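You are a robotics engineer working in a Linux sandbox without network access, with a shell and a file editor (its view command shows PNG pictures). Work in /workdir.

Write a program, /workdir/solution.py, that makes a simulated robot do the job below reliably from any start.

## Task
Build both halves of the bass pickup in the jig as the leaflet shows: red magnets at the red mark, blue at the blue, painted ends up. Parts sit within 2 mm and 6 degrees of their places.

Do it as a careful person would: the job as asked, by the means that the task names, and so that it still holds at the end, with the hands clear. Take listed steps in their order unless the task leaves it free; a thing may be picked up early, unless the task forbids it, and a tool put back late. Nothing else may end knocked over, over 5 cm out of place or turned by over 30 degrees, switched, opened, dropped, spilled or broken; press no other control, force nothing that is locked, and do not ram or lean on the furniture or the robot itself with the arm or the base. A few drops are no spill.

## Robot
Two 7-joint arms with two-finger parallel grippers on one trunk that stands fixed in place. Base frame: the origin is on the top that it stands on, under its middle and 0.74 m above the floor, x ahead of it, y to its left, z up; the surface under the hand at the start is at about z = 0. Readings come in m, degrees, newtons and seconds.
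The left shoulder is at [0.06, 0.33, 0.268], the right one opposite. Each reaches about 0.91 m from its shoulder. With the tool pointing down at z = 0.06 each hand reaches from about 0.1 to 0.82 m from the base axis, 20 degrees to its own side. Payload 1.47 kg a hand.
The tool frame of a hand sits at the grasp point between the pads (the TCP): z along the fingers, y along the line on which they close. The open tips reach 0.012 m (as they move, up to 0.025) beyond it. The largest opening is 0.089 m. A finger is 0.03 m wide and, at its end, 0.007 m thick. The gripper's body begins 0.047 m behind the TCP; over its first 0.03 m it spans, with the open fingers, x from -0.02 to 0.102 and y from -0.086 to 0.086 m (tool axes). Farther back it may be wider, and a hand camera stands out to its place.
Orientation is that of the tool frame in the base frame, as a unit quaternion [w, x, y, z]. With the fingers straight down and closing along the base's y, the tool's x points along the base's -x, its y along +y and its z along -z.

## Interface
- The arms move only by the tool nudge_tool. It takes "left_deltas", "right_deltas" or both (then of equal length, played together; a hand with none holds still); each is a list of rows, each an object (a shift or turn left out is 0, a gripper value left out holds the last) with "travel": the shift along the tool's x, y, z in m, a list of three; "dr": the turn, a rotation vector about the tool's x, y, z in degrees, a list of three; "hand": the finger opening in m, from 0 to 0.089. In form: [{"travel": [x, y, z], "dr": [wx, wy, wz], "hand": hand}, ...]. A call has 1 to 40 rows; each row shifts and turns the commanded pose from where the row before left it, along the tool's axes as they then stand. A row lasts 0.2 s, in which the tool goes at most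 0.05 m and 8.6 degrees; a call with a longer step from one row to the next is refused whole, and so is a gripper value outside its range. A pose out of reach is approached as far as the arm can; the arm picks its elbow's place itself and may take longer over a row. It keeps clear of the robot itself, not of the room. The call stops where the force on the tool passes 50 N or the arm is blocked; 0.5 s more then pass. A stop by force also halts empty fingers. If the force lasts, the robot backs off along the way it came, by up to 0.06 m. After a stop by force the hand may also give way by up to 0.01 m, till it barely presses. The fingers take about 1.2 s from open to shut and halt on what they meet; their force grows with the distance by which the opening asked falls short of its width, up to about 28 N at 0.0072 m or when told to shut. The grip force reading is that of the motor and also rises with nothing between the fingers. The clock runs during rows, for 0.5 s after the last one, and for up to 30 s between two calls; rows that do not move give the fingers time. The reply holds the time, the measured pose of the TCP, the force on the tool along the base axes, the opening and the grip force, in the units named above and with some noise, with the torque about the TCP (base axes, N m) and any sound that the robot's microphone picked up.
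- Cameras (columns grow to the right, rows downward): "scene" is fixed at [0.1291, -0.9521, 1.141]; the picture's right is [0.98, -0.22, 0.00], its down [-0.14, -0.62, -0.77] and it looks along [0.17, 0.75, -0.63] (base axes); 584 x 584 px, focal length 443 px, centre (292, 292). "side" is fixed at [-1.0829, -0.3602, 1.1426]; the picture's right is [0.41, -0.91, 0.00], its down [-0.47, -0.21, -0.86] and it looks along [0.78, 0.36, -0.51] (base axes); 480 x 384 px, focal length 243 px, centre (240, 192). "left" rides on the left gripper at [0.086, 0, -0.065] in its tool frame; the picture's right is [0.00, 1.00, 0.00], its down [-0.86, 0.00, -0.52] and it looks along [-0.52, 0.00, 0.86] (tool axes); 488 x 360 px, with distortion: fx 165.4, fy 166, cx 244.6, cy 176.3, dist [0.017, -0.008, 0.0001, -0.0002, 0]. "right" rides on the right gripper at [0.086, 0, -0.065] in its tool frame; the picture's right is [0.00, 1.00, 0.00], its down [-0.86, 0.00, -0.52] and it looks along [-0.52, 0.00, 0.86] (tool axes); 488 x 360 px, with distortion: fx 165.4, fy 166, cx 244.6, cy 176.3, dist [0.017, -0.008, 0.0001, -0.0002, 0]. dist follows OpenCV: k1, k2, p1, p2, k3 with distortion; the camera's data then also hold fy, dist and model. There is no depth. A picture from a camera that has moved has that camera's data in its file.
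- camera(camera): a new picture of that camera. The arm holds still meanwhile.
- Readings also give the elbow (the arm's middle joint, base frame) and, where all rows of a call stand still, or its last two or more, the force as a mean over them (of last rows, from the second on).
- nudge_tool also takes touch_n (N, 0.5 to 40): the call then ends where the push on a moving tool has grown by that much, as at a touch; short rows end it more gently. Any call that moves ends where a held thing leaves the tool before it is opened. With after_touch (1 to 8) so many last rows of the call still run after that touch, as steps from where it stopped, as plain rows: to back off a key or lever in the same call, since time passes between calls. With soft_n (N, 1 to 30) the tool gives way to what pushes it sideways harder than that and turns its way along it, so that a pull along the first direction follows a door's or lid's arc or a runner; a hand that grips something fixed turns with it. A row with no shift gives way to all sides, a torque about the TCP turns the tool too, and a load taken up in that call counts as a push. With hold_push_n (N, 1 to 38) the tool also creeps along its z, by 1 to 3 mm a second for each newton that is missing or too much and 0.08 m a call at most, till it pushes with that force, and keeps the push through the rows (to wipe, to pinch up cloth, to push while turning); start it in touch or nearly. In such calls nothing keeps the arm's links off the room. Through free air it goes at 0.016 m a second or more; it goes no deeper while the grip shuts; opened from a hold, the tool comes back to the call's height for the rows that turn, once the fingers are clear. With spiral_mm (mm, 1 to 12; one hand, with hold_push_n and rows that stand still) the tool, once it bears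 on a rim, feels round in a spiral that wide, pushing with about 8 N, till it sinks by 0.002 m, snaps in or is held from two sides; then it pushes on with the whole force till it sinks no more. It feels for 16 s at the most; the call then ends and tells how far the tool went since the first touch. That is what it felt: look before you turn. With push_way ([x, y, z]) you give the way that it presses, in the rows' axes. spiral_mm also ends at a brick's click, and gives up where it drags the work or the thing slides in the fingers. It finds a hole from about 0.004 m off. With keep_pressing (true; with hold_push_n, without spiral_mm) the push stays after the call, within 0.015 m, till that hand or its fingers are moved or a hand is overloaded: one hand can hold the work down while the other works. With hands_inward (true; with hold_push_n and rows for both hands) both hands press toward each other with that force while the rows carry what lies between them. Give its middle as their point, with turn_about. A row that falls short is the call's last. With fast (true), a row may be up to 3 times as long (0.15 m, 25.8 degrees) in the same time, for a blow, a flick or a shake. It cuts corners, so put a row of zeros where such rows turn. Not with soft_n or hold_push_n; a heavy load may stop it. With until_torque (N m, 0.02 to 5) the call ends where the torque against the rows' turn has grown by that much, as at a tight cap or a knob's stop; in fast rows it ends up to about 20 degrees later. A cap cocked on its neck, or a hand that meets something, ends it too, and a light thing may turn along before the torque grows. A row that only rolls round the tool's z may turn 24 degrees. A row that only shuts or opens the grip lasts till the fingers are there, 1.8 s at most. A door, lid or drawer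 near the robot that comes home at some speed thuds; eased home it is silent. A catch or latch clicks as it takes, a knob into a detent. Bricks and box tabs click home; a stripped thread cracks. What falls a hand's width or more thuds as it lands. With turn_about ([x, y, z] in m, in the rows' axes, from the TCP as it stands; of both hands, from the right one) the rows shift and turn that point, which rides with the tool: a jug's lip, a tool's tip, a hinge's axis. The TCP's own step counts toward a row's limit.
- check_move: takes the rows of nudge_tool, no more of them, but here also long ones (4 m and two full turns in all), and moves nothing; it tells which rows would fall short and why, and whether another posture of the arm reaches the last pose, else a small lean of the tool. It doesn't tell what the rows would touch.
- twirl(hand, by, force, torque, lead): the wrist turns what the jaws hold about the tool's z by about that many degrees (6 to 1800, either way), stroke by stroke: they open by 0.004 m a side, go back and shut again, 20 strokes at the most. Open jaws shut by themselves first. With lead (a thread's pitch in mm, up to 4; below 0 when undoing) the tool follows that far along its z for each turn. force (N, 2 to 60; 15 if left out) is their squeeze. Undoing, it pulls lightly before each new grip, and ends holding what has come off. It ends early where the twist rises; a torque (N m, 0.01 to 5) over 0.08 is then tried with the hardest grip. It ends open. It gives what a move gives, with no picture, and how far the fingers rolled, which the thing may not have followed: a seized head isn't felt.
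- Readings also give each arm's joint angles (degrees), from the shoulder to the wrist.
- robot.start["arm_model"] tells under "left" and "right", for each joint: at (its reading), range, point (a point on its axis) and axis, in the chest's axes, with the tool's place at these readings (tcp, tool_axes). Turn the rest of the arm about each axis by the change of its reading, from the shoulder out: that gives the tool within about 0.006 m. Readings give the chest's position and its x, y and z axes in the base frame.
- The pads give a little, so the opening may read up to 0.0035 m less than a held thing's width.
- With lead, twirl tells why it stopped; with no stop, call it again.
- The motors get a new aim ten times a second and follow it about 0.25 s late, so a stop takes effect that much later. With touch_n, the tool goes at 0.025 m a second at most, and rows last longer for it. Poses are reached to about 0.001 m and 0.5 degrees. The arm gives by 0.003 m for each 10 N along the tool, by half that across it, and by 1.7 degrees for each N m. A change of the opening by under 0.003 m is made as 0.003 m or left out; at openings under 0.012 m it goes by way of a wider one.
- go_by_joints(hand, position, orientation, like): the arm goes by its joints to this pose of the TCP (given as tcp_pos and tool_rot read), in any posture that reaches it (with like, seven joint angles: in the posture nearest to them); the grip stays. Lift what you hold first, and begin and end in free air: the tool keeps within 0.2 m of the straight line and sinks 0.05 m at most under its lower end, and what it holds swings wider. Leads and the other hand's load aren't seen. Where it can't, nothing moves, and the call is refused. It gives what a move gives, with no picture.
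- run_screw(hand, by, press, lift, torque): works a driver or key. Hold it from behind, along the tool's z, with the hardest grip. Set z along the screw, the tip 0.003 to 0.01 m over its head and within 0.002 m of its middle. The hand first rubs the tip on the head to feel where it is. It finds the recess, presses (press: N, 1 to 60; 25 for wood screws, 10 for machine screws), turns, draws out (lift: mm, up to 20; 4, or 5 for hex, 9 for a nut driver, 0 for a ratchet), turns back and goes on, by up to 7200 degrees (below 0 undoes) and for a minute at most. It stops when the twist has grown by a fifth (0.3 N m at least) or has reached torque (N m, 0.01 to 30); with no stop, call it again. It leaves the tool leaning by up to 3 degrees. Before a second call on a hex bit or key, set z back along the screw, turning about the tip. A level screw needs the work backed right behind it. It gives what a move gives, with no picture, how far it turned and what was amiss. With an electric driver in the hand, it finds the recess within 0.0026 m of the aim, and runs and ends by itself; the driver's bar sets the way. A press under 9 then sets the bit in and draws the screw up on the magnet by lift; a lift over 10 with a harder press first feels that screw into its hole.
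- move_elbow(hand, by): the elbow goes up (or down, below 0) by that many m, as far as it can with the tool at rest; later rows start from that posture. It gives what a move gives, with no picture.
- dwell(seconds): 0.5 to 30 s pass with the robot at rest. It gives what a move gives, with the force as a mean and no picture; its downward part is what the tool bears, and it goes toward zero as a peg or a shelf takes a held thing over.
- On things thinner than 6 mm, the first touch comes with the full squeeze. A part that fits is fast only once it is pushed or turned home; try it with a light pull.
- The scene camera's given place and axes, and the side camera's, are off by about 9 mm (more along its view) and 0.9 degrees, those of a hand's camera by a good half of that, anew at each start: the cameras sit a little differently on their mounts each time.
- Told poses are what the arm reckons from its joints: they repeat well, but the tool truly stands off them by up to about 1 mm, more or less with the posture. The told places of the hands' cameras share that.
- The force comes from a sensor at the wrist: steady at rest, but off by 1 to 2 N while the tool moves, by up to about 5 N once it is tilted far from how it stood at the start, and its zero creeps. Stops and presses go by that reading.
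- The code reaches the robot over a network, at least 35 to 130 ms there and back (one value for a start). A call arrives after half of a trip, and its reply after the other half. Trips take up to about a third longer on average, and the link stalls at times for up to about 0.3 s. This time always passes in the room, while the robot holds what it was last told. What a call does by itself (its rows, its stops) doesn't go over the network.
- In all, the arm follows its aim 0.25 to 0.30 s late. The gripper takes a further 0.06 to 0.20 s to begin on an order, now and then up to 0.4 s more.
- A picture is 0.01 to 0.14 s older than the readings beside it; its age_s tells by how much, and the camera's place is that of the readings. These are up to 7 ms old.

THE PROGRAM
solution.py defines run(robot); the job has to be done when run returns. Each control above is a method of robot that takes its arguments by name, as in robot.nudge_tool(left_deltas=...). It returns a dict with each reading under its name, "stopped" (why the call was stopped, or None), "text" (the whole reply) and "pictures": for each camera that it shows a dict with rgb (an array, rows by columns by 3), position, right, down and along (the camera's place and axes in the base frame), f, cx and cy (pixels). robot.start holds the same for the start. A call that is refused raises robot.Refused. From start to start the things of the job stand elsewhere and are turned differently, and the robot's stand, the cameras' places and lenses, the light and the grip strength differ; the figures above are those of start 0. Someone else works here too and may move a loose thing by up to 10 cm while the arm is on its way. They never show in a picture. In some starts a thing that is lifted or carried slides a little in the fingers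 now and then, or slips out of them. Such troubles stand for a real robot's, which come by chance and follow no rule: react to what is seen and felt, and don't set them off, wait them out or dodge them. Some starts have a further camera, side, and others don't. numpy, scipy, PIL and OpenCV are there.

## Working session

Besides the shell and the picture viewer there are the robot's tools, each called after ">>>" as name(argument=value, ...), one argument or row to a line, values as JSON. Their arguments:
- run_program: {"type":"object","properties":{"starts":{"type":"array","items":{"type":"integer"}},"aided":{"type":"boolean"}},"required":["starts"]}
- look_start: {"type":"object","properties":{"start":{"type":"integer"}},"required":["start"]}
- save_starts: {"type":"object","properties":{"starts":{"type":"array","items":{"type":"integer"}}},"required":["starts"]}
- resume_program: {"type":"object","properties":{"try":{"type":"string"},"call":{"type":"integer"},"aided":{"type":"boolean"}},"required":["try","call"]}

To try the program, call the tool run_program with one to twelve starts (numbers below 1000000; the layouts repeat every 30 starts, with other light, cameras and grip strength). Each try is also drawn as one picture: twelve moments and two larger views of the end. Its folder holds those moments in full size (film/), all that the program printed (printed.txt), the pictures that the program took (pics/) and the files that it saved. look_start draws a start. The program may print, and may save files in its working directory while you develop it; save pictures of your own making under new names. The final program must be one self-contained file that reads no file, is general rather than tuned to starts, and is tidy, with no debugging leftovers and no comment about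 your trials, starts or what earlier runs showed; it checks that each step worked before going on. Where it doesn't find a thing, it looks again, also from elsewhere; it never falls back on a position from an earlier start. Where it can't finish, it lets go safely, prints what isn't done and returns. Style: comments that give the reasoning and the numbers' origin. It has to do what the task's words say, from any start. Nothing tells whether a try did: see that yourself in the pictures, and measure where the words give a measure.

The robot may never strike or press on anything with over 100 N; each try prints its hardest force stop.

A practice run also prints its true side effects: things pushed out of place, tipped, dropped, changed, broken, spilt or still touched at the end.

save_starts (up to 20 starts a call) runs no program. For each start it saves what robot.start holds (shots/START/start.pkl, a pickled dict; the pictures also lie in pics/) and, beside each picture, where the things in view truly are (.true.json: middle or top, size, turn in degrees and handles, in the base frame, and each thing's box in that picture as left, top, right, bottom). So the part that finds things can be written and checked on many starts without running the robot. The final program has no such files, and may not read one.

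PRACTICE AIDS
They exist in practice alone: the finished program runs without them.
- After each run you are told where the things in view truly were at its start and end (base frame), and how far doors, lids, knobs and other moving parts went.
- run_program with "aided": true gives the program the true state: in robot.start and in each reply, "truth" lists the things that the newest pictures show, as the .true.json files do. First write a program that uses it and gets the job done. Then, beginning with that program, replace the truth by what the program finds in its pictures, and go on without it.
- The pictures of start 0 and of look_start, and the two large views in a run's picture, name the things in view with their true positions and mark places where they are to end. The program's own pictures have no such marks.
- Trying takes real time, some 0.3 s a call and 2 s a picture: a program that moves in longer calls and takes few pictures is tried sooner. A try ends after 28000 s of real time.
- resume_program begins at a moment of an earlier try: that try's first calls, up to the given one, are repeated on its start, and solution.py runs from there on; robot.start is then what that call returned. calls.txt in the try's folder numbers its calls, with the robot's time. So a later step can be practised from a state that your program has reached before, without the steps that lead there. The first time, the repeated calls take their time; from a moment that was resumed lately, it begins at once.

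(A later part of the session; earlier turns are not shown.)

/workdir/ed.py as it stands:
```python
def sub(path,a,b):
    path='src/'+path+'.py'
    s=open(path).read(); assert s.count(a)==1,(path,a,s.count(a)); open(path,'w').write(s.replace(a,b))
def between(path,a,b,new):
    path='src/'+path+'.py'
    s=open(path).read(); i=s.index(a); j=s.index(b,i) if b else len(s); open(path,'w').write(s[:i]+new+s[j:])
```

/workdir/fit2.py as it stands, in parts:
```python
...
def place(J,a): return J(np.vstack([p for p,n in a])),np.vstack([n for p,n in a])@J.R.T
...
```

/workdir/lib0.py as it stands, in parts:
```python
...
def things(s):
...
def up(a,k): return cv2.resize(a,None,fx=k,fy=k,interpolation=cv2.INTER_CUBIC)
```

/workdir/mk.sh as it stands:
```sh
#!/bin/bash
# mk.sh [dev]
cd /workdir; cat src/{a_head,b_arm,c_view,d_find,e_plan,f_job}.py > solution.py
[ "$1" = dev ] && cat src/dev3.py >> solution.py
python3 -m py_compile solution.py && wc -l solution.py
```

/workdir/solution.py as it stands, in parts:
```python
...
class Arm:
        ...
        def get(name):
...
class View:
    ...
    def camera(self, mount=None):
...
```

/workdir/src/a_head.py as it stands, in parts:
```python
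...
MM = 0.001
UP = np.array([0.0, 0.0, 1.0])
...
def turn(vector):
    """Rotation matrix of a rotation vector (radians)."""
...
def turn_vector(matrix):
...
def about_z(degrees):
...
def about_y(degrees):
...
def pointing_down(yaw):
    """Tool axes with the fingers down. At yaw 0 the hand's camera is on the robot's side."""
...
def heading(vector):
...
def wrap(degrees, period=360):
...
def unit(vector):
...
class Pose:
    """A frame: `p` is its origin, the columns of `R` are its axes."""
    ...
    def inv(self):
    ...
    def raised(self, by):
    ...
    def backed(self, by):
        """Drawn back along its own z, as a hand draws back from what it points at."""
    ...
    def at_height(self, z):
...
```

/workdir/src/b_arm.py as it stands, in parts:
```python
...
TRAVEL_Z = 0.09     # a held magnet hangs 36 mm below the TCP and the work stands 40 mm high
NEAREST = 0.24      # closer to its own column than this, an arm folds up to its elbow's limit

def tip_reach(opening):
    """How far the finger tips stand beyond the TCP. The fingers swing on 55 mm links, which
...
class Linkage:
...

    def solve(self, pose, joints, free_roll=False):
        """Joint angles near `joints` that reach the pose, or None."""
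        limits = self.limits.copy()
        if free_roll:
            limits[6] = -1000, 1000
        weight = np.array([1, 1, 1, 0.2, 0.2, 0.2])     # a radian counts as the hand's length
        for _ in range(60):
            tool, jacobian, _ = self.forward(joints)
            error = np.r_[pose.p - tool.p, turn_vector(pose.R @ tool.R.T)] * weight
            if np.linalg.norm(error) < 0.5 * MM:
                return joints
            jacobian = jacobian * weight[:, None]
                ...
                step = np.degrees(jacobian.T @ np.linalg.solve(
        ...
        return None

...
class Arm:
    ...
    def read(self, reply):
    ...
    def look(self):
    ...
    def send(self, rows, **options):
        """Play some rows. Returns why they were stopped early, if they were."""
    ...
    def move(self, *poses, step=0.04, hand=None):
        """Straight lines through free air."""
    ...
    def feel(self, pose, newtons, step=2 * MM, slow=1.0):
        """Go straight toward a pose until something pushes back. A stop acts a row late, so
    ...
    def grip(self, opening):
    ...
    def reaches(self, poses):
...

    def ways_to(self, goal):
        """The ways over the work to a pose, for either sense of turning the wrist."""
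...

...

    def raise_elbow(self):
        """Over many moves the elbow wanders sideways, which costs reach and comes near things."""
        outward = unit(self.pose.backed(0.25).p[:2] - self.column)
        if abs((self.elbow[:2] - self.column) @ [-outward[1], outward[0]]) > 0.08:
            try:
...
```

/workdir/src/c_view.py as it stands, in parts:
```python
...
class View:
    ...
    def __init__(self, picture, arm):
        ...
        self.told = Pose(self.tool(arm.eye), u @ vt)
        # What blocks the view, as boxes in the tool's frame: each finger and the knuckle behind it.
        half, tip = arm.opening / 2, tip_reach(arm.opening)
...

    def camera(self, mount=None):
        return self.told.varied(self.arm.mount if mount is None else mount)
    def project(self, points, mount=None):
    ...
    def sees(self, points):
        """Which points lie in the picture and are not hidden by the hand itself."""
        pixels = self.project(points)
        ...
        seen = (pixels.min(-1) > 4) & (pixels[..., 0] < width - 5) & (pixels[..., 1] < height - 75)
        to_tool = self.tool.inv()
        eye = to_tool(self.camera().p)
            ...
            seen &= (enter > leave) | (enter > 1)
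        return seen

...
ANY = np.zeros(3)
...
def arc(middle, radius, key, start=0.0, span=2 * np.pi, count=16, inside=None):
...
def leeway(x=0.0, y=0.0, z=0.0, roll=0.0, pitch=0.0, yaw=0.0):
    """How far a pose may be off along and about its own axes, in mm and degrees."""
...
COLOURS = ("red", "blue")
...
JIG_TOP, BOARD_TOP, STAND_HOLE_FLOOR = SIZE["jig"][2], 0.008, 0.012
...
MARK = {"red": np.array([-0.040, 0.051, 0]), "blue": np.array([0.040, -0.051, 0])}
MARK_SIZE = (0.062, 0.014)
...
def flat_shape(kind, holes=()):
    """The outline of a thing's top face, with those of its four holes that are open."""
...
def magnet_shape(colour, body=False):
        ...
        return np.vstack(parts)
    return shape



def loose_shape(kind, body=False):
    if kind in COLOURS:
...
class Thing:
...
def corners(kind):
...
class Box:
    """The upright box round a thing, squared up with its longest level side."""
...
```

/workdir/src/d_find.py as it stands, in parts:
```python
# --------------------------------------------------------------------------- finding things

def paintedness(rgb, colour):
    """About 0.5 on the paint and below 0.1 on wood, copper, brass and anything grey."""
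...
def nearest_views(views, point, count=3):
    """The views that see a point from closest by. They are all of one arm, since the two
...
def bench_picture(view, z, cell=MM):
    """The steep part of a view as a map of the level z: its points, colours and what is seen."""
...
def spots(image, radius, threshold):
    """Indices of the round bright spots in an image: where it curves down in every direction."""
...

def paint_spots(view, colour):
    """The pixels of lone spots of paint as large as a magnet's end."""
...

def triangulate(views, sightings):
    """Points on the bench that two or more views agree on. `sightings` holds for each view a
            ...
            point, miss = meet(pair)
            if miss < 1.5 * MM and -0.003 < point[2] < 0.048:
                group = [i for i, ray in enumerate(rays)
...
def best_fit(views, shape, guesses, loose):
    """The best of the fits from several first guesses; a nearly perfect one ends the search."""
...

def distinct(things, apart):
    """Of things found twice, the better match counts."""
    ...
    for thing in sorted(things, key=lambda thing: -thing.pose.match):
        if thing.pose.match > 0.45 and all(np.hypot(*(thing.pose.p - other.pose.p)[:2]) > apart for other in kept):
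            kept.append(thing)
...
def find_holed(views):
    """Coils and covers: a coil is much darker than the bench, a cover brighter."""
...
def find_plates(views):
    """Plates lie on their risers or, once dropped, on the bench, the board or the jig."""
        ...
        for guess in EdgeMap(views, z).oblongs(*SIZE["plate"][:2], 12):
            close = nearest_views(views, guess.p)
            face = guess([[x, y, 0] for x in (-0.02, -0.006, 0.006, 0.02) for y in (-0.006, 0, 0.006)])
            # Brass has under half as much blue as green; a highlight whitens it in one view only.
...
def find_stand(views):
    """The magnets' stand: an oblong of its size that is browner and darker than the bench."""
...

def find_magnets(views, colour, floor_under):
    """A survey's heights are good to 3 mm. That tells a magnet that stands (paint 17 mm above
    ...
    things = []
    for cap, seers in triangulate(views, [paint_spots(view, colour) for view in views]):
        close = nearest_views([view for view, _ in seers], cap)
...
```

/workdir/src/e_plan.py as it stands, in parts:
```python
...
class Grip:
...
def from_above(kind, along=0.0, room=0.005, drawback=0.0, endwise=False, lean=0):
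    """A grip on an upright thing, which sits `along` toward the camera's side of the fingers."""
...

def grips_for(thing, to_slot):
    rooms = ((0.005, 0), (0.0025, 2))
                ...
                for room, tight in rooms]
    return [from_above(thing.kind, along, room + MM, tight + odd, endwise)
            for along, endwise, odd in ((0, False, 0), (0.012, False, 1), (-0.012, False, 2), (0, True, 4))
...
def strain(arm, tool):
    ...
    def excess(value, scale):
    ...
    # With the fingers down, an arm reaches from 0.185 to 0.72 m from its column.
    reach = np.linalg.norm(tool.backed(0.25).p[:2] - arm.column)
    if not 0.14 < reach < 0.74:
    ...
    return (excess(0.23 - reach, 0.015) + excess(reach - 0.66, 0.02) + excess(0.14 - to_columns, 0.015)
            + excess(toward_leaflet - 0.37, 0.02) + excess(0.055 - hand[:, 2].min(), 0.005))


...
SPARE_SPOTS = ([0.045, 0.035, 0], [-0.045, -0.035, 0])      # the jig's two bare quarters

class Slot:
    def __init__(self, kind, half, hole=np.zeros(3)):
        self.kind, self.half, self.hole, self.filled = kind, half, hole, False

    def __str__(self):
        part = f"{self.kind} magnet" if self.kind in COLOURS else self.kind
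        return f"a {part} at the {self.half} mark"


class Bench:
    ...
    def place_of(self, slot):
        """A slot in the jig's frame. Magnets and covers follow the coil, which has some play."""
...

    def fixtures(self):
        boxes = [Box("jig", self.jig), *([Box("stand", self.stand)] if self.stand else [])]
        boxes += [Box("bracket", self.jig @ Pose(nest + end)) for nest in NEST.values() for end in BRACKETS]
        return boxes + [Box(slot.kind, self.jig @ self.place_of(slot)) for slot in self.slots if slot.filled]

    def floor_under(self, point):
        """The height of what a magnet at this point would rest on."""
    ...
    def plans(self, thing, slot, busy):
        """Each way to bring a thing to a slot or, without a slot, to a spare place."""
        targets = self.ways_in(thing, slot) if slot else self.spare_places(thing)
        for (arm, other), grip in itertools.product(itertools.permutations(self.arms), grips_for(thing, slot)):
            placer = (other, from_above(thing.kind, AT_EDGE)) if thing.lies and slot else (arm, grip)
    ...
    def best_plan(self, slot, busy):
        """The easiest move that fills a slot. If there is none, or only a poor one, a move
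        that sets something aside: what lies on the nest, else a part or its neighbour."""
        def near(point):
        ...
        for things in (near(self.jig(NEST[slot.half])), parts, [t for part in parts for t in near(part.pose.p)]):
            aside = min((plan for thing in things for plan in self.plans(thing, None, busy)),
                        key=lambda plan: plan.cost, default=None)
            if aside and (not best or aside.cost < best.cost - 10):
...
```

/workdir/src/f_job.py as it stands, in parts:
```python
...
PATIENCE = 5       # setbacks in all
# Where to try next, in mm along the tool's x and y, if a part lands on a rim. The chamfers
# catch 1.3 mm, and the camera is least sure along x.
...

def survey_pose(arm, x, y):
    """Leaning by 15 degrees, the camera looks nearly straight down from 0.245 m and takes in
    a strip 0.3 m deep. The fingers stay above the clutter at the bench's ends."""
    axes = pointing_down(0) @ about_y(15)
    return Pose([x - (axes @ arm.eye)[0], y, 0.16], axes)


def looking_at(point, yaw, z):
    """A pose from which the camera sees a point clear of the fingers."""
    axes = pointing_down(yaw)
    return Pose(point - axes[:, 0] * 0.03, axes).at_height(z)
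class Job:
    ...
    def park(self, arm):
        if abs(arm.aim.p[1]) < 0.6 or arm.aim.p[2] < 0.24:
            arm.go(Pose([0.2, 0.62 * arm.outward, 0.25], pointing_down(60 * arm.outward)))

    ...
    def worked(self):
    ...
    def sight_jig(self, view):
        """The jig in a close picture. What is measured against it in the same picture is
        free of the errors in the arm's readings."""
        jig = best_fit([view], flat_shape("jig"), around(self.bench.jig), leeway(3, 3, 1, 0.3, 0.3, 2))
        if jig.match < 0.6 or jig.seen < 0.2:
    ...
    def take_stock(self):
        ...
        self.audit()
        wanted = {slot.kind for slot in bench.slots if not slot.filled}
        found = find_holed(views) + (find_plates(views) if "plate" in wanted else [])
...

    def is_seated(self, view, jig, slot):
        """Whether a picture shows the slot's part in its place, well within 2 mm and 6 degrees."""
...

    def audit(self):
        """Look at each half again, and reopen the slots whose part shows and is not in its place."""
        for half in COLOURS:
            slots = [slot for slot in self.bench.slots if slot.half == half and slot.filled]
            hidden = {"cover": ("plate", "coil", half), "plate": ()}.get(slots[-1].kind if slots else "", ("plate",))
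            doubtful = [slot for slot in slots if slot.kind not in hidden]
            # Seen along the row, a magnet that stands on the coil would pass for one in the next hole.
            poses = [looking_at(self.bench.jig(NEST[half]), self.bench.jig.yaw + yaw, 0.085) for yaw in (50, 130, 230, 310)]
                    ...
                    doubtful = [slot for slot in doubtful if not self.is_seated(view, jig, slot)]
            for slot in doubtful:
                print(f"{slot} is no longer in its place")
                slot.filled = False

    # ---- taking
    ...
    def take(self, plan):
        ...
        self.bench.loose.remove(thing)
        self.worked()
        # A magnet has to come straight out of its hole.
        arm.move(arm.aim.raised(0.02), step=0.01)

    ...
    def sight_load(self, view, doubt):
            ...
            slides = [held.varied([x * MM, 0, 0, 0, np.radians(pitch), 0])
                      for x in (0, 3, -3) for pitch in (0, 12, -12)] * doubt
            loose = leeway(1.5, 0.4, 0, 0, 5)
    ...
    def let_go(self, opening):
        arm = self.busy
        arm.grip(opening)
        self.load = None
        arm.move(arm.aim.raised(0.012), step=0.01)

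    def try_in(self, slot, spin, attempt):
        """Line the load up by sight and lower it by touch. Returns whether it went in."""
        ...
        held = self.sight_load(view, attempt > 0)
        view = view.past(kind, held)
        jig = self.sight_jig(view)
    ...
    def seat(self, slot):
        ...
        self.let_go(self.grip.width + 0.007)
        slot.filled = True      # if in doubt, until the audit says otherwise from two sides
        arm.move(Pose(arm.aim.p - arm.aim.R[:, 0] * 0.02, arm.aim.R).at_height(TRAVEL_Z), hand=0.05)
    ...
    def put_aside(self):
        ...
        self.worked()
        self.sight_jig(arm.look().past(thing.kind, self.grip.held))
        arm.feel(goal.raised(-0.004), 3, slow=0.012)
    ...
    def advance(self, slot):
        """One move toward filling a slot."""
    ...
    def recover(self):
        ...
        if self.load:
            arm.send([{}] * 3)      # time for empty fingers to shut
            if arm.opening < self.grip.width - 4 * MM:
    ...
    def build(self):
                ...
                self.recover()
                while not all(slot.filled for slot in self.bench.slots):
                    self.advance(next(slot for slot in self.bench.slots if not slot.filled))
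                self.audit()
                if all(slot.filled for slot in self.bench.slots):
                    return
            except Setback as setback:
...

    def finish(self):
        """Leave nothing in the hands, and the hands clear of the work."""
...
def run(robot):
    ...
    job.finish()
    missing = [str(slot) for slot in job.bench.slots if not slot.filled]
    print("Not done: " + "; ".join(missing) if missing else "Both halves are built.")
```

```bash
cd /workdir; sed -n 45,66p runs/019_start21/dbg.txt | cut -c1-200; sed -n 62,78p runs/019_start19/dbg.txt | cut -c1-200; grep -c REPOSE runs/01[6-9]*/dbg.txt; sed -n 40,75p runs/019_start21/calls.txt | cut -c1-170
```

```text
PLAN a plate at the red mark ASIDE left plate cost 0.3 drawback 0.0 [209.7, -60.0, 18.8] yaw -92.1 tilt 0.0 real 169
  look #14 take t 99
    part [208.6, -60.0, 17.9] yaw -92.4 tilt 0.0 m 0.98 s 1.00 TRUE d [-0.4, 0.0, -0.1] yaw -92.0 tilt 0
    feel False short [-0.2, -0.1, 0.6] p [208.4, -60.2, 38.4] f [0.0, -0.3, -0.2] w 37.5
    grip p [208.4, -60.2, 38.4] f [-0.3, -0.3, -0.1] w 26.0
    held [0.2, 0.0, 20.5] yaw 180.0 tilt 0.0
  done take
  look #15 put_aside t 114
    jig [260.8, -194.0, 17.9] yaw -6.4 tilt 0.2 m 1.00 s 0.94
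    feel True short [-0.0, 0.1, -6.5] p [310.5, -164.0, 43.0] f [-0.2, -0.4, 0.0] w 26.0
    grip p [310.5, -164.0, 43.0] f [-0.2, -0.2, -0.4] w 32.8
  done put_aside
PLAN a plate at the red mark ASIDE left plate cost 0.0 drawback 0.0 [310.2, -164.1, 20.0] yaw -6.4 tilt 0.0 real 242
  look #16 take t 121
    part [310.2, -163.7, 19.8] yaw -6.9 tilt 0.0 m 0.98 s 1.00 TRUE d [0.2, 0.3, -0.2] yaw -6.0 tilt 0
    feel True short [-0.2, -0.4, -1.4] p [310.3, -164.2, 42.3] f [-0.2, -0.2, 0.2] w 38.0
    grip p [310.7, -164.6, 44.1] f [0.0, 0.2, 3.9] w 0.0
    grip p [310.5, -164.2, 44.2] f [-0.4, -0.5, 0.1] w 38.0
  !! close_on the fingers did not get hold of a plate part
  !! take the fingers did not get hold of a plate part
  look #17 sweep t 132
  look #18 sweep t 134
PLAN a plate at the blue mark  left plate cost 6.5 drawback 2.0 [258.2, 139.4, 17.6] yaw 88.0 tilt 0.0 real 249
  look #17 take t 128
    part [258.8, 139.3, 18.8] yaw 87.6 tilt 0.0 m 1.00 s 1.00 TRUE d [-0.2, -0.7, 0.8] yaw -92.0 tilt 0
    feel False short [0.0, 0.2, -0.7] p [258.6, 139.3, 40.6] f [-0.1, 0.5, 0.0] w 32.9
    grip p [258.6, 139.4, 40.6] f [0.1, 0.3, -0.1] w 26.0
    held [-0.0, 0.0, 21.8] yaw 180.0 tilt 0.0
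  done take
  look #18 try_in t 137
    load [-0.9, -0.2, 22.2] yaw -179.5 tilt 0.1 m 0.97 blind TRUE d [0.2, -1.5, 1.3] yaw -88.0 tilt 1
    jig [273.8, -41.6, 18.1] yaw 92.6 tilt 0.2 m 0.97 s 0.74
    settle miss [-0.2, 0.3, -0.1] -0.12
    feel False short [0.3, -0.0, -1.5] p [293.8, -1.8, 43.3] f [-0.4, 0.9, 2.3] w 26.0
    TRY plate 0 True
    STOP stopped in row 1 (left hand): the force on the tool passed its limit at 50 N (the readings are from after the stop); the commanded pose is now the measured one t 145.3
  !! seat the left arm was stopped: stopped in row 1 (left hand): the force on the tool passed its limit at 50 N (the readings are from after the stop)
  look #19 recover t 152
  look #20 recover t 153
runs/016_start10/dbg.txt:3
runs/016_start19/dbg.txt:2
runs/016_start21/dbg.txt:0
runs/017_start0/dbg.txt:0
runs/017_start19/dbg.txt:0
runs/019_start10/dbg.txt:1
runs/019_start19/dbg.txt:0
runs/019_start21/dbg.txt:1
40 48.2 s move_elbow
41 48.3 s check_move
42 56.9 s nudge_tool
43 57.7 s nudge_tool
44 57.8 s camera
45 57.9 s check_move
46 61.5 s nudge_tool
47 61.6 s camera
48 63.0 s move_elbow
49 63.0 s check_move
50 68.4 s nudge_tool
51 70.0 s move_elbow
52 70.1 s check_move
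53 77.1 s nudge_tool
54 77.2 s camera
55 78.4 s move_elbow
56 78.5 s check_move
57 82.3 s nudge_tool
58 82.4 s camera
59 82.5 s check_move
60 85.9 s nudge_tool
61 86.0 s camera
62 95.5 s check_move
63 98.9 s nudge_tool
64 98.9 s camera
65 99.8 s nudge_tool
66 102.6 s nudge_tool
67 104.0 s nudge_tool
68 105.2 s nudge_tool
69 105.3 s check_move
70 113.9 s nudge_tool
71 113.9 s camera
72 116.4 s nudge_tool
73 117.9 s nudge_tool
74 118.9 s nudge_tool
75 119.3 s check_move
```

```bash
cd /workdir; sed -n 76,86p runs/019_start21/calls.txt | cut -c1-170; ls runs/019_start21 | head -20; ls
```

```text
76 120.6 s nudge_tool
77 120.7 s camera
78 121.5 s nudge_tool
79 124.5 s nudge_tool
80 126.1 s nudge_tool
81 128.0 s nudge_tool
82 129.4 s nudge_tool
83 129.4 s check_move
84 132.0 s nudge_tool
85 132.1 s camera
86 132.2 s check_move
calls.txt
dbg.txt
film
film.png
log.pkl
pics
printed.txt
solution.py
__pycache__
base.py
ed.py
ex1.py
ex2.py
ex3.py
ex4.py
ex5.py
ex6.py
ex7.py
ex8.py
fit1.py
fit2.pkl
fit2.py
kin_test.py
lg.sh
lib0.py
mk.sh
pics
runs
shots
solution.py
src
start0
t1.py
t2.py
t3.py
t4.py
t5.py
t6.py
t7.py
v
vt.py
vt2.py
```

```bash
cd /workdir; cat > ex9.py <<'E'
import numpy as np
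def run(robot):
    def n(tag,rows,**k):
        o=robot.nudge_tool(left_deltas=rows,**k)
        print(tag,np.round(np.array(o['left_tcp_pos'])*1000,1),o['left_contact_force'],'w %.1f'%(o['left_gripper_width']*1000),o['left_finger_force'],(o['stopped'] or '')[:60],
              [(np.round(np.array(t['centre'])*1000,1).tolist(),t['yaw'],t['tilt']) for t in o.get('truth') or [] if 'plate' in t['name'] and t['centre'][1]<-0.1])
        return o
    z0=robot.start['left_tcp_pos'][2]
    n('down',[{'travel':[0,0,(z0-0.046)/6]}]*6)
    for push in (2,5,10,16):
        n('touch',[{'travel':[0,0,0.001]}]*8,touch_n=3)
        o=n('shut %d'%push,[{}]*4+[{'hand':0.0}]+[{}]*2,hold_push_n=push)
        if o['left_gripper_width']>0.02:
            n('lift',[{'travel':[0,0,-0.003]}]*4); robot.camera(camera='left'); n('still',[{}]*3)
            n('back',[{'travel':[0,0,0.001]}]*16,touch_n=3)
        n('up1',[{'travel':[0,0,-0.001]}])
        n('open',[{'hand':0.038}])
        n('up',[{'travel':[0,0,-0.003]}])
        robot.camera(camera='left')
E
cp ex9.py solution.py
```

```text
(no output)
```

>>> resume_program(
  try="019_start21",
  call=78,
  aided=true,
)

```text
start 21: the program ran to its end; ended at 155 s after 25 calls; force stops 0; side effects: sp plate1 is still touched; picture: runs/020_start21/film.png
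truly, at the start (base frame, m): pickup jig middle [0.262, -0.194, 0.012], turned -6.0 degrees; brass base plate middle [0.209, 0.03, 0.017], turned -87.0 degrees; wound coil middle [0.25, 0.134, 0.008], turned 25.0 degrees; pickup cover middle [0.332, 0.096, 0.012], turned 54.0 degrees; north pole magnet middle [0.234, -0.402, 0.022], turned -90.0 degrees; north pole magnet middle [0.202, -0.376, 0.01], turned 103.0 degrees; north pole magnet middle [0.316, -0.507, 0.01], turned 101.0 degrees; north pole magnet middle [0.332, -0.477, 0.004], turned -91.0 degrees; brass base plate middle [0.209, -0.06, 0.017], turned -92.0 degrees; wound coil middle [0.273, -0.06, 0.016], turned -85.0 degrees; pickup cover middle [0.337, -0.06, 0.015], turned -96.0 degrees; south pole magnet middle [0.315, -0.424, 0.01], turned -6.0 degrees; south pole magnet middle [0.286, -0.434, 0.022], turned -90.0 degrees; south pole magnet middle [0.19, -0.465, 0.004], turned 87.0 degrees; south pole magnet middle [0.234, -0.498, 0.022], turned -90.0 degrees; pickup leaflet middle [0.485, -0.194, 0.133], turned -89.0 degrees
truly, at the end (base frame, m): pickup jig middle [0.262, -0.194, 0.012], turned -6.0 degrees; brass base plate middle [0.209, 0.03, 0.017], turned -87.0 degrees; wound coil middle [0.25, 0.134, 0.008], turned 25.0 degrees; pickup cover middle [0.332, 0.096, 0.012], turned 54.0 degrees; north pole magnet middle [0.234, -0.402, 0.022], turned -90.0 degrees; north pole magnet middle [0.316, -0.507, 0.01], turned 101.0 degrees; north pole magnet middle [0.332, -0.477, 0.004], turned -91.0 degrees; brass base plate middle [0.316, -0.145, 0.019], turned -10.0 degrees; wound coil middle [0.273, -0.06, 0.016], turned -85.0 degrees; pickup cover middle [0.337, -0.06, 0.015], turned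 -96.0 degrees; south pole magnet middle [0.315, -0.424, 0.01], turned -6.0 degrees; south pole magnet middle [0.286, -0.434, 0.022], turned -90.0 degrees; south pole magnet middle [0.19, -0.465, 0.004], turned 87.0 degrees; south pole magnet middle [0.234, -0.498, 0.022], turned -90.0 degrees; coil board middle [0.275, -0.015, 0.008], turned -90.0 degrees; pickup leaflet middle [0.485, -0.194, 0.133], turned -89.0 degrees
down [ 310.1 -163.6   46.1] [-0.1, -0.2, -0.2] w 38.0 0.0  [([310.0, -164.0, 19.0], -6.0, 0)]
touch [ 310.3 -164.2   42.4] [-0.2, -0.4, 0.2] w 38.0 0.0 stopped in row 7 (left hand): the force on the tool changed  [([310.0, -164.0, 19.0], -6.0, 0)]
shut 2 [ 310.6 -163.2   44.2] [0.3, -0.1, 1.0] w 0.0 21.8  [([310.0, -164.0, 19.0], -7.0, 0)]
up1 [ 310.2 -163.    45. ] [-0.1, -0.3, -0.4] w 0.0 21.8 stopped in row 1 (left hand): the held thing left the tool;  [([310.0, -164.0, 19.0], -7.0, 0)]
open [ 310.3 -163.1   45.1] [-0.2, -0.3, -0.4] w 38.0 0.1  [([310.0, -164.0, 19.0], -7.0, 0)]
up [ 310.  -163.3   48.3] [0.0, 0.0, -0.5] w 38.0 0.1  [([310.0, -164.0, 19.0], -7.0, 0)]
touch [ 310.2 -163.5   42.4] [-0.3, -0.3, 0.0] w 38.0 0.2 stopped in row 8 (left hand): the force on the tool changed  [([310.0, -164.0, 19.0], -7.0, 0)]
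shut 5 [ 311.3 -164.5   44.1] [0.9, -1.2, 4.6] w 0.0 21.7  [([310.0, -163.0, 19.0], -7.0, 0)]
up1 [ 310.8 -163.8   44.1] [0.5, 0.0, 3.7] w 0.0 22.1  [([310.0, -162.0, 19.0], -7.0, 0)]
open [ 310.6 -163.4   44.2] [0.0, -0.2, 0.5] w 38.0 0.6  [([311.0, -153.0, 19.0], -9.0, 0)]
up [ 309.8 -162.9   45.1] [0.0, -0.3, -0.5] w 38.0 0.0  [([311.0, -153.0, 19.0], -9.0, 0)]
touch [ 310.  -163.4   44.3] [-0.1, 0.0, 0.1] w 38.0 0.1 stopped in row 5 (left hand): the force on the tool changed  [([311.0, -153.0, 19.0], -9.0, 0)]
shut 10 [ 310.8 -165.4   44.1] [-0.7, 0.6, 10.6] w 0.0 22.1  [([312.0, -163.0, 19.0], -9.0, 0)]
up1 [ 310.8 -165.5   44.1] [-0.3, -0.5, 8.9] w 0.0 21.2  [([312.0, -163.0, 19.0], -9.0, 0)]
open [ 310.7 -165.5   44.3] [-0.2, -0.4, 0.9] w 38.0 0.1  [([314.0, -149.0, 19.0], -10.0, 0)]
up [ 310.8 -164.2   43.7] [-0.5, -0.3, 3.9] w 38.0 0.5  [([314.0, -149.0, 19.0], -10.0, 0)]
touch [ 310.7 -164.1   44.1] [-0.3, -0.4, 1.7] w 38.0 0.0 stopped in row 4 (left hand): the force on the tool changed  [([314.0, -148.0, 19.0], -10.0, 0)]
shut 16 [ 312.3 -166.1   43.9] [-0.7, 2.0, 15.3] w 0.0 22.5  [([315.0, -160.0, 19.0], -7.0, 0)]
up1 [ 312.3 -165.8   43.9] [-0.6, 1.5, 15.4] w 0.0 22.1  [([315.0, -160.0, 19.0], -7.0, 0)]
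open [ 311.9 -165.9   44.3] [-0.3, -0.7, 1.3] w 38.0 0.1  [([316.0, -145.0, 19.0], -10.0, 0)]
up [ 312.2 -163.8   43.1] [0.4, 1.4, 9.5] w 38.7 2.1  [([316.0, -145.0, 19.0], -10.0, 0)]
```

```bash
cd /workdir; cat > ex10.py <<'E'
def run(robot):
    robot.start.setdefault('arm_model',None)
    class A(Arm):
        def __init__(s,robot): s.robot,s.side=robot,'left'; s.read(robot.start); s.aim=s.pose
    arm=A(robot)
    def plate():
        o=robot.camera(camera='left')
        t=[t for t in o['truth'] if 'plate' in t['name'] and t['centre'][1]<-0.1][0]; return t
    def show(tag):
        print(tag,(arm.pose.p*1000).round(1),arm.force,'w %.1f'%(arm.opening*1000),[(np.round(np.array(t['centre'])*1000,1).tolist(),t['yaw'],t['tilt']) for t in arm.reply.get('truth') or [] if 'plate' in t['name'] and t['centre'][1]<-0.1])
    yaw0=heading(arm.pose.R[:,1])-90
    for lean,push,to in ((12,0,0),(25,0,0),(40,0,0),(0,20,0.024)):
        try:
            t=plate(); yaw=yaw0+wrap(t['yaw']-yaw0,180)
            R=pointing_down(yaw)@about_y(-lean)
            corner=np.array([-0.015*(lean>0),0,tip_reach(0.034)])
            low=min((R@(corner*[s,1,1]) for s in (1,-1)),key=lambda v:v[2])
            hold=Pose(np.array([*t['centre'][:2],0.018])-low,R)
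            arm.move(hold.raised(0.012),hand=0.034)
            arm.feel(hold.raised(-0.006),3,step=MM); show('lean %d touch'%lean); print('   corner z',round((arm.pose.p+low)[2]*1000,1))
            if push: arm.send([{}]*10+[{'hand':to}]+[{}]*2,hold_push_n=push); arm.aim=arm.pose
            else: arm.grip(to)
            show('shut')
            arm.move(arm.pose.raised(0.012),step=0.003); robot.camera(camera='left'); arm.send([{}]*3); show('lifted')
            if arm.opening>0.02:
                arm.feel(hold.raised(-0.004),3,step=MM); arm.move(arm.pose.raised(0.001)); arm.grip(0.034)
        except Setback as e: print(e); show('x')
        arm.move(arm.aim.raised(0.02),step=0.01); arm.grip(0.034)
E
cat src/a_head.py src/b_arm.py ex10.py > solution.py
```

```text
(no output)
```

>>> resume_program(
  try="019_start21",
  call=78,
  aided=true,
)

```text
start 21: the program ran to its end; ended at 192 s after 48 calls; force stops 1, the hardest at 74 N; side effects: none; picture: runs/021_start21/film.png
truly, at the start (base frame, m): pickup jig middle [0.262, -0.194, 0.012], turned -6.0 degrees; brass base plate middle [0.209, 0.03, 0.017], turned -87.0 degrees; wound coil middle [0.25, 0.134, 0.008], turned 25.0 degrees; pickup cover middle [0.332, 0.096, 0.012], turned 54.0 degrees; north pole magnet middle [0.234, -0.402, 0.022], turned -90.0 degrees; north pole magnet middle [0.202, -0.376, 0.01], turned 103.0 degrees; north pole magnet middle [0.316, -0.507, 0.01], turned 101.0 degrees; north pole magnet middle [0.332, -0.477, 0.004], turned -91.0 degrees; brass base plate middle [0.209, -0.06, 0.017], turned -92.0 degrees; wound coil middle [0.273, -0.06, 0.016], turned -85.0 degrees; pickup cover middle [0.337, -0.06, 0.015], turned -96.0 degrees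; south pole magnet middle [0.315, -0.424, 0.01], turned -6.0 degrees; south pole magnet middle [0.286, -0.434, 0.022], turned -90.0 degrees; south pole magnet middle [0.19, -0.465, 0.004], turned 87.0 degrees; south pole magnet middle [0.234, -0.498, 0.022], turned -90.0 degrees; pickup leaflet middle [0.485, -0.194, 0.133], turned -89.0 degrees
truly, at the end (base frame, m): pickup jig middle [0.262, -0.194, 0.012], turned -6.0 degrees; brass base plate middle [0.209, 0.03, 0.017], turned -87.0 degrees; wound coil middle [0.25, 0.134, 0.008], turned 25.0 degrees; pickup cover middle [0.332, 0.096, 0.012], turned 54.0 degrees; north pole magnet middle [0.234, -0.402, 0.022], turned -90.0 degrees; north pole magnet middle [0.316, -0.507, 0.01], turned 101.0 degrees; north pole magnet middle [0.332, -0.477, 0.004], turned -91.0 degrees; brass base plate middle [0.314, -0.161, 0.019], turned -7.0 degrees; wound coil middle [0.273, -0.06, 0.016], turned -85.0 degrees; pickup cover middle [0.337, -0.06, 0.015], turned -96.0 degrees; south pole magnet middle [0.315, -0.424, 0.01], turned -6.0 degrees; south pole magnet middle [0.286, -0.434, 0.022], turned -90.0 degrees; south pole magnet middle [0.19, -0.465, 0.004], turned 87.0 degrees; south pole magnet middle [0.234, -0.498, 0.022], turned -90.0 degrees; pickup leaflet middle [0.485, -0.194, 0.133], turned -89.0 degrees; coil board middle [0.275, -0.015, 0.008], turned -90.0 degrees
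lean 12 touch [ 319.4 -164.9   45.1] [-0.1 -0.2  0.2] w 34.0 [([310.0, -164.0, 19.0], -6.0, 0)]
   corner z 17.9
shut [ 319.4 -165.    45.5] [0. 0. 1.] w 26.0 [([310.0, -164.0, 19.0], -6.0, 0)]
lifted [ 319.8 -164.9   57.1] [-0.4 -0.2 -0.6] w 26.0 [([311.0, -164.0, 31.0], -6.0, 0)]
lean 25 touch [ 313.  -164.4   46.6] [-0.5  0.1  0.2] w 34.5 [([310.0, -164.0, 19.0], -6.0, 0)]
   corner z 17.9
shut [ 313.  -164.6   47.1] [-0.6 -0.6  0.7] w 26.0 [([310.0, -164.0, 19.0], -6.0, 0)]
lifted [ 312.5 -165.2   59.7] [-0.3 -0.3 -0.9] w 26.0 [([310.0, -165.0, 32.0], -6.0, 0)]
lean 40 touch [ 304.9 -164.    46.6] [-0.7 -0.8  0.1] w 34.5 [([310.0, -164.0, 19.0], -6.0, 0)]
   corner z 18.1
shut [ 304.8 -164.1   47. ] [-0.7 -0.7  0.9] w 26.0 [([310.0, -164.0, 19.0], -6.0, 0)]
lifted [ 304.9 -164.1   59.2] [-0.8 -0.4 -0.8] w 26.0 [([310.0, -164.0, 31.0], -6.0, 0)]
lean 0 touch [ 310.  -165.4   42.6] [-0.3 -0.4 -0.1] w 34.5 [([310.0, -165.0, 19.0], -6.0, 0)]
   corner z 18.0
shut [ 311.6 -174.    42. ] [-0.4 -0.1  3.3] w 24.8 [([314.0, -165.0, 19.0], -6.0, 0)]
lifted [ 311.5 -172.9   51.9] [-0.1 -0.4 -0.3] w 23.5 [([314.0, -161.0, 19.0], -7.0, 0)]
```

```bash
cd /workdir; cat > e1.py <<'E'
from ed import *
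# ---- F: the wrist's dead zone
between('b_arm','    def ways_to(self, goal):','    def raise_elbow(self):','''    def bearing(self, pose):
        """The direction in which the wrist stands from the arm's column."""
        return heading(pose.backed(WRIST).p[:2] - self.column)

    def roll(self, pose):
        """The last joint's angle at a pose, with the elbow up. It ends at 175 degrees either
        way, where the camera faces the column; to go further the elbow has to swing aside."""
        return wrap(heading(pose.R[:, 1]) + 90 - self.bearing(pose))

    def way_to(self, goal, twist):
        """A way over the work to a pose, on which the hand turns by `twist` degrees."""
        start = self.aim
        if np.linalg.norm(goal.p[:2] - start.p[:2]) < 0.03 and abs(twist) < 20:
            return [goal]
        a, b = (pose.at_height(max(start.p[2], goal.p[2], TRAVEL_Z)) for pose in (start, goal))
        lean = turn_vector(a.R.T @ about_z(-twist) @ b.R)
        count = int(np.ceil(max(np.linalg.norm(b.p - a.p) / 0.078, abs(twist) / 33, 1)))
        way = [a] if a.p[2] > start.p[2] else []
        for t in np.arange(1, count + 1) / count:
            p = a.p + (b.p - a.p) * t
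            if t < 1:
                if abs(twist) > 40 and abs(p[1]) < 0.45:
                    # The camera swings 0.1 m out, and the leaflet stands behind the work.
                    p[0] = min(p[0], 0.34)
                radial = p[:2] - self.column
                p[:2] = self.column + unit(radial) * max(np.linalg.norm(radial), NEAREST)
            way.append(Pose(p, about_z(twist * t) @ a.R @ turn(lean * t)))
        return way + ([goal] if b.p[2] > goal.p[2] else [])

    def plain_way(self, goal, then=()):
        """A way to the goal from which the poses `then` are in reach too, or None.
        The hand turns the short way round, unless that runs the last joint into its end."""
        joint = self.outward * self.joints[6]
        roll = joint + wrap(self.roll(self.aim) - joint) - wrap(self.bearing(goal) - self.bearing(self.aim))
        spin = wrap(heading(goal.R[:, 1]) - heading(self.aim.R[:, 1]))
        for twist in sorted((spin, spin - np.copysign(360, spin)),
                            key=lambda twist: abs(twist) + 12 * max(abs(roll + twist) - 170, 0)):
            way = self.way_to(goal, twist)
            if self.reaches([*way, *then]):
                return way
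        return None

''')
sub('b_arm','''        outward = unit(self.pose.backed(0.25).p[:2] - self.column)
        if abs((self.elbow[:2] - self.column) @ [-outward[1], outward[0]]) > 0.08:''','''        if abs((self.elbow[:2] - self.column) @ about_z(self.bearing(self.pose))[:2, 1]) > 0.08:''')
sub('b_arm','''NEAREST = 0.24 ''','''WRIST = 0.25        # from the TCP back to the wrist
NEAREST = 0.24 ''')
sub('b_arm','''    def solve(self, pose, joints, free_roll=False):
        """Joint angles near `joints` that reach the pose, or None."""
        limits = self.limits.copy()
        if free_roll:
            limits[6] = -1000, 1000
''','''    def solve(self, pose, joints):
        """Joint angles near `joints` that reach the pose, or None."""
        limits = self.limits
''')
sub('e_plan','tool.backed(0.25)','tool.backed(WRIST)')
sub('e_plan','''excess(0.055 - hand[:, 2].min(), 0.005))''','''excess(0.055 - hand[:, 2].min(), 0.005)
            + excess(abs(arm.roll(tool)) - 165, 7))''')
between('f_job','def survey_pose','def looking_at','''def survey_pose(arm, x, y):
    """Leaning by 15 degrees, the camera looks nearly straight down from 0.245 m and takes in
    a strip 0.3 m deep. The fingers stay above the clutter at the bench's ends. Out there the
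    hand turns outward, which keeps its last joint off the limit."""
    yaw = arm.outward * max(arm.outward * heading([x, y] - arm.column) + 20, 0)
    axes = pointing_down(yaw) @ about_y(15)
    return Pose([x, y, 0] - axes @ arm.eye, axes).at_height(0.16)


''')
sub('f_job','pointing_down(60 * arm.outward)','pointing_down(150 * arm.outward)')

# ---- E: things that hide other things
between('c_view','        # What blocks the view','    def camera(self','''        # What blocks the view, as boxes (a frame and two corners): each finger and its knuckle.
        half, tip = arm.opening / 2, tip_reach(arm.opening)
        self.blinds = [(self.tool, [-0.0158, side * (half + 0.3 * MM), -0.06], [0.0158, side * (half + thick), end])
                       for side in (1, -1) for thick, end in ((0.011, tip + 0.5 * MM), (0.045, tip - 0.036))]

    def past(self, things, margin):
        """The same view, for whatever shows past some things."""
        view = copy.copy(self)
        view.blinds = self.blinds + [(thing.pose, corners(thing.kind).min(0) - margin,
                                      corners(thing.kind).max(0) + margin) for thing in things]
        return view

''')
between('c_view','        to_tool = self.tool.inv()','        return seen','''        for frame, *ends in self.blinds:
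            eye = frame.inv()(self.camera().p)
            way = frame.inv()(points) - eye
            way[abs(way) < 1e-9] = 1e-9
            a, b = ((corner - eye) / way for corner in ends)
            enter, leave = np.minimum(a, b).max(-1), np.maximum(a, b).min(-1)
            seen &= (enter > leave) | (enter > 1)
''')
sub('c_view','not hidden by the hand itself','not hidden')
sub('c_view','''    return shape



def loose''','''    return shape


def loose''')

# ---- A: paint on the labels
between('d_find','def paint_spots','def triangulate','''def paint_spots(view, colour, jig):
    """The pixels of lone spots of paint as large as a magnet's end. The lettering breaks
    the jig's label up into such spots, so the label is left out."""
    grid, colours, seen = bench_picture(view, JIG_TOP)
    seen &= (abs(jig.inv()(grid) - MARK[colour])[..., :2] > np.divide(MARK_SIZE, 2) + 2 * MM).any(-1)
    paint = paintedness(colours.clip(0), colour)
    ring = np.round(arc(0 * UP, 9, ANY)[:, :2]).astype(int)
    found = []
    for i, j in spots(np.maximum(paint, -0.1), 4, 0.03):
        around = paint[tuple(np.clip(ring + [i, j], 0, len(paint) - 1).T)]
        # A quarter of the ring round it may touch the paint of its neighbours.
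        if seen[i, j] and paint[i, j] > 0.12 and np.sort(around)[-5] < 0.5 * paint[i, j]:
            found.append(view.project(grid[i, j])[None])
    return found


''')
sub('d_find','def find_magnets(views, colour, floor_under):','def find_magnets(views, colour, jig, floor_under):')
sub('d_find','paint_spots(view, colour) for','paint_spots(view, colour, jig) for')
sub('d_find','-0.003 < point[2] < 0.048','-0.003 < point[2] < 0.057')
sub('d_find','# --------------------------------------------------------------------------- finding things','\n\n# --------------------------------------------------------------------------- finding things')

# ---- B, C: planning
sub('e_plan','def grips_for(thing, to_slot):','def grips_for(thing, to_slot, floor):')
sub('e_plan','''    return [from_above(thing.kind, along, room + MM, tight + odd, endwise)''','''    if thing.kind == "plate" and thing.pose.p[2] - max(floor, BOARD_TOP) < 0.006:
        # Off its riser, level tips ride up over a plate. Leaning ones bite with their corners.
        return [from_above("plate", np.copysign(0.015, lean), room, tight, lean=lean)
                for lean in (-15, 15) for room, tight in rooms]
    return [from_above(thing.kind, along, room + MM, tight + odd, endwise)''')
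sub('e_plan','''        for (arm, other), grip in itertools.product(itertools.permutations(self.arms), grips_for(thing, slot)):''',
'''        grips = grips_for(thing, slot, self.floor_under(thing.pose.p + UP * 0.004))
        for (arm, other), grip in itertools.product(itertools.permutations(self.arms), grips):''')
sub('e_plan','''class Slot:
    def __init__(self, kind, half, hole=np.zeros(3)):
        self.kind, self.half, self.hole, self.filled = kind, half, hole, False
''','''class Slot:
    """A part's place. It is `tried` once a part was held over it, and `buried` once the next
    layer is on, which both hides the part and keeps it there."""

    def __init__(self, kind, half, hole=np.zeros(3)):
        self.kind, self.half, self.hole = kind, half, hole
        self.filled = self.tried = self.buried = False
''')
sub('e_plan','''    def fixtures(self):''','''    def seated(self):
        return [Thing(slot.kind, self.jig @ self.place_of(slot)) for slot in self.slots if slot.filled]

    def fill(self, slot):
        slot.filled = True
        for earlier in self.slots[:self.slots.index(slot)]:
            earlier.buried |= earlier.half == slot.half and earlier.kind != slot.kind

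    def fixtures(self):''')
sub('e_plan','''[Box(slot.kind, self.jig @ self.place_of(slot)) for slot in self.slots if slot.filled]''','''[Box(thing.kind, thing.pose) for thing in self.seated()]''')
sub('e_plan','''            aside = min((plan for thing in things for plan in self.plans(thing, None, busy)),
                        key''','''            movable = [thing for thing in things
                       if np.linalg.norm((self.jig(SPARE_SPOTS) - thing.pose.p)[:, :2], axis=1).min() > 0.015]
            aside = min((plan for thing in movable for plan in self.plans(thing, None, busy)),
                        key''')
sub('e_plan','''        that sets something aside: what lies on the nest, else a part or its neighbour."""''','''        that sets something aside (once): what lies on the nest, else a part or its neighbour."""''')

# ---- the job
between('f_job','# Where to try next','\n\ndef survey_pose','''# Where to try next, in mm along the tool's x and y, if a part lands on a rim. The holes and
# nests catch 0.7 mm; the arm scatters by half of that, and the camera is least sure along x.
SEARCH = ((0, 0), (0, 0), (1, 0), (-1, 0), (0, 0.8), (0, -0.8), (2, 0), (-2, 0))
''')
sub('f_job','''            close = nearest_views(views, guess.p)
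            pose = best_fit(close, flat_shape("jig"), around(guess), leeway(4, 4, 2, 0, 0, 3))''','''            seated = [Thing(slot.kind, guess @ self.bench.place_of(slot)) for slot in self.bench.slots if slot.filled]
            close = [view.past(seated, 2 * MM) for view in nearest_views(views, guess.p)]
            pose = best_fit(close, flat_shape("jig"), around(guess), leeway(4, 4, 2, 0, 0, 3))''')
sub('f_job','''        jig = best_fit([view], flat_shape("jig")''','''        view = view.past(self.bench.seated(), 2 * MM)
        jig = best_fit([view], flat_shape("jig")''')
between('f_job','        wanted = {slot.kind for slot in bench.slots','    def is_seated','''        wanted = [slot.kind for slot in bench.slots if not slot.filled]
        found = find_holed(views) + (find_plates(views) if "plate" in wanted else [])
        bench.stand = find_stand(views) or bench.stand
        for colour in set(wanted) & set(COLOURS):
            found += find_magnets(views, colour, bench.jig, bench.floor_under)
        found = [thing for thing in found if not any(
            other.kind == thing.kind and np.linalg.norm(other.pose.p - thing.pose.p) < 0.006
            for other in bench.seated())]
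        # A cover that sits askew on its coil shows no dark holes; it is looked for there.
        for slot in bench.slots:
            if slot.kind == "cover" and slot.tried and not slot.filled:
                found.append(Thing("cover", bench.jig @ bench.place_of(slot)))
                found[-1].pose.match = 0.45
        # There are no spare parts, so of each kind only the likeliest count.
        bench.loose = [thing for kind in dict.fromkeys(wanted) for thing in distinct(
            [thing for thing in found if thing.kind == kind], 0.005, 0.4)[:wanted.count(kind)]]

''')
between('f_job','    def audit(self):','            # Seen along the row','''    def audit(self):
        """Look at each half again, to see which of its topmost parts are in their places."""
        for half in COLOURS:
            slots = [slot for slot in self.bench.slots if slot.half == half and slot.tried and not slot.buried]
            doubtful = slots
''')
sub('f_job','''            for slot in doubtful:
                print(f"{slot} is no longer in its place")
                slot.filled = False
''','''            for slot in slots:
                slot.filled = slot not in doubtful
''')
sub('d_find','''def distinct(things, apart):''','''def distinct(things, apart, least=0.45):''')
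sub('d_find','thing.pose.match > 0.45 and all(','thing.pose.match > least and all(')
sub('f_job','''                      for x in (0, 3, -3) for pitch in (0, 12, -12)] * doubt''','''                      for x in (0, 3, -3) for pitch in (0, 12, -12)] * (doubt and pose.match < 0.45)''')
sub('f_job','''        arm = self.busy
        arm.grip(opening)
        self.load = None
''','''        arm = self.busy
        if arm.aim.p[2] < arm.pose.p[2] + 0.5 * MM:     # tips that bear on something jam as they open
            arm.move(arm.aim.at_height(arm.pose.p[2] + MM))
        arm.grip(opening)
        self.load = None
''')
sub('f_job','view = view.past(kind, held)','view = view.past([Thing(kind, view.tool @ held)], MM)')
sub('f_job','self.sight_jig(arm.look().past(thing.kind, self.grip.held))','self.sight_jig(arm.look().past([Thing(thing.kind, arm.pose @ self.grip.held)], 2 * MM))')
sub('f_job','''        self.worked()
        if not any(self.try_in''','''        self.worked()
        slot.tried = True
        if not any(self.try_in''')
sub('f_job','''        slot.filled = True      # if in doubt, until the audit says otherwise from two sides''','''        bench.fill(slot)        # if in doubt, until the audit says otherwise from two sides''')
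sub('f_job','''            arm.send([{}] * 3)      # time for empty fingers to shut''','''            arm.grip(0)     # a stop by force halts the fingers; empty ones now shut''')
sub('f_job','''                while not all(slot.filled for slot in self.bench.slots):
                    self.advance(next(slot for slot in self.bench.slots if not slot.filled))
                self.audit()
                if all(slot.filled for slot in self.bench.slots):
                    return''','''                for _ in range(2 * len(self.bench.slots)):      # each part, and once aside before
                    if self.bench.missing():
                        self.advance(self.bench.missing()[0])
                self.audit()
                if not self.bench.missing():
                    return''')
sub('e_plan','''    def seated(self):''','''    def missing(self):
        return [slot for slot in self.slots if not slot.filled]

    def seated(self):''')
sub('f_job','wanted = [slot.kind for slot in bench.slots if not slot.filled]','wanted = [slot.kind for slot in bench.missing()]')
sub('f_job','missing = [str(slot) for slot in job.bench.slots if not slot.filled]','missing = [str(slot) for slot in job.bench.missing()]')
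between('f_job','    def finish(self):','\n\ndef run','''    def set_down(self):
        """The last resort: lower the load where the hand is."""
        self.busy.feel(self.busy.aim.at_height(tip_reach(0)), 3)
        self.let_go(self.grip.width + 0.007)

    def finish(self):
        """Leave nothing in the hands, and the hands clear of the work."""
        for step in (self.put_aside, self.set_down):
            try:
                if self.load:
                    step()
            except Setback as setback:
                print(setback)
        try:
            self.park(self.busy)
        except Setback as setback:
            print(setback)
''')
E
python3 e1.py && ./mk.sh dev; cat vt.py; cat t2.py | head -40
```

```text
1665 solution.py
from lib0 import *
import types
import numpy as np
np.set_printoptions(suppress=True,linewidth=200,precision=3)
def load(parts):
    g={}
    exec(compile(''.join(open(f'src/{p}.py').read() for p in parts),'sol','exec'),g); return g
class FA:
    def __init__(s,side): s.side=side; s.mount=np.zeros(6); s.eye=np.array([.086,0,-.065])
def views(path,g,arms=None):
    arms=arms or {a:FA(a) for a in('left','right')}; out=[]
    for tag,side,rep,o in pickle.load(open(path,'rb')):
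        g['Arm'].read(arms[side],rep); v=g['View'](o['pictures'][side],arms[side]); v.tag=tag; v.truth=o.get('truth'); out.append(v)
    return out,arms
def ortho(v,pose,w,h,res=0.00025):
    x=np.arange(-w/2,w/2,res); y=np.arange(h/2,-h/2,-res); X,Y=np.meshgrid(x,y)
    P=pose(np.stack([X,Y,0*X],-1)); return np.clip(v.sample(v.project(P)),0,255).astype(np.uint8)[...,::-1].copy()
def draw(v,items,k=4,box=None,gain=1):
    im=up(np.clip(v.rgb*gain,0,255).astype(np.uint8)[...,::-1],k)
    for pose,shape in items:
        o=shape(pose.inv()(v.camera().p)); P=pose(o[:,:3]); vis=v.sees(P)
        for u,s in zip(v.project(P),vis):
            cv2.circle(im,tuple(np.round(((u+.5)*k-.5)*8).astype(int)),8,(0,255,0) if s else (255,0,255),-1,cv2.LINE_AA,3)
    if box is not None: im=im[box[1]*k:box[3]*k,box[0]*k:box[2]*k]
    return im
from vt import *
import time,sys
G=load(['a_head','b_arm','c_view','d_find']); globals().update(G)
def show(n,P): print(n,(P.p*1000).round(1),'yaw %.2f tilt %.2f'%(P.yaw,P.tilt),'match %.2f seen %.2f'%(getattr(P,'match',-1),getattr(P,'seen',-1)))
def truth(V):
    T={}
    for v in V:
        for t in v.truth: T[(t['name'],tuple(np.round(t['centre'],2)))]=t
    return list(T.values())
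def prep(s,verbose=False):
    V,arms=views(f'runs/015_start{s}/log.pkl',G)
    js=[jig_in(v) for v in V]
    if verbose: print(s,''.join('-' if j is None else 'J' for j in js))
    j=[j for j in js if j][0]
    for a in arms:
        J=calibrate_on([v for v in V if v.tag=='cal' and v.arm.side==a],j)
        if verbose: show(a,J); print('    ',arms[a].mount[:3]*1000,np.degrees(arms[a].mount[3:]))
    return V,J,truth(V)
if __name__=='__main__':
  for s in (2,12,16,19,20,21):
    V,J,T=prep(s,True)
    S=[v for v in V if v.tag=='s0']
    t0=time.time()
    for z in (0.016,0.023):
        E=EdgeMap(S,z); t1=time.time()
        o=[]
        for P in E.oblongs(.058,.028,14):
            t=min(T,key=lambda t:np.linalg.norm(t['centre'][:2]-P.p[:2])); d=np.linalg.norm(t['centre'][:2]-P.p[:2])
            o.append('%.2f %s'%(P.score,t['name'].split()[-1]+'%.0f'%(d*1000) if d<.012 else '-'))
        print('  z',z,o)
    print('  t',t1-t0,time.time()-t1)
    for k in('stand','board'):
        for P in EdgeMap(S,SIZE[k][2]).oblongs(*SIZE[k][:2],2): print('  ',k,P.score,P.p,P.yaw,[(t['centre'],t['yaw']) for t in T if k in t['name']])
```

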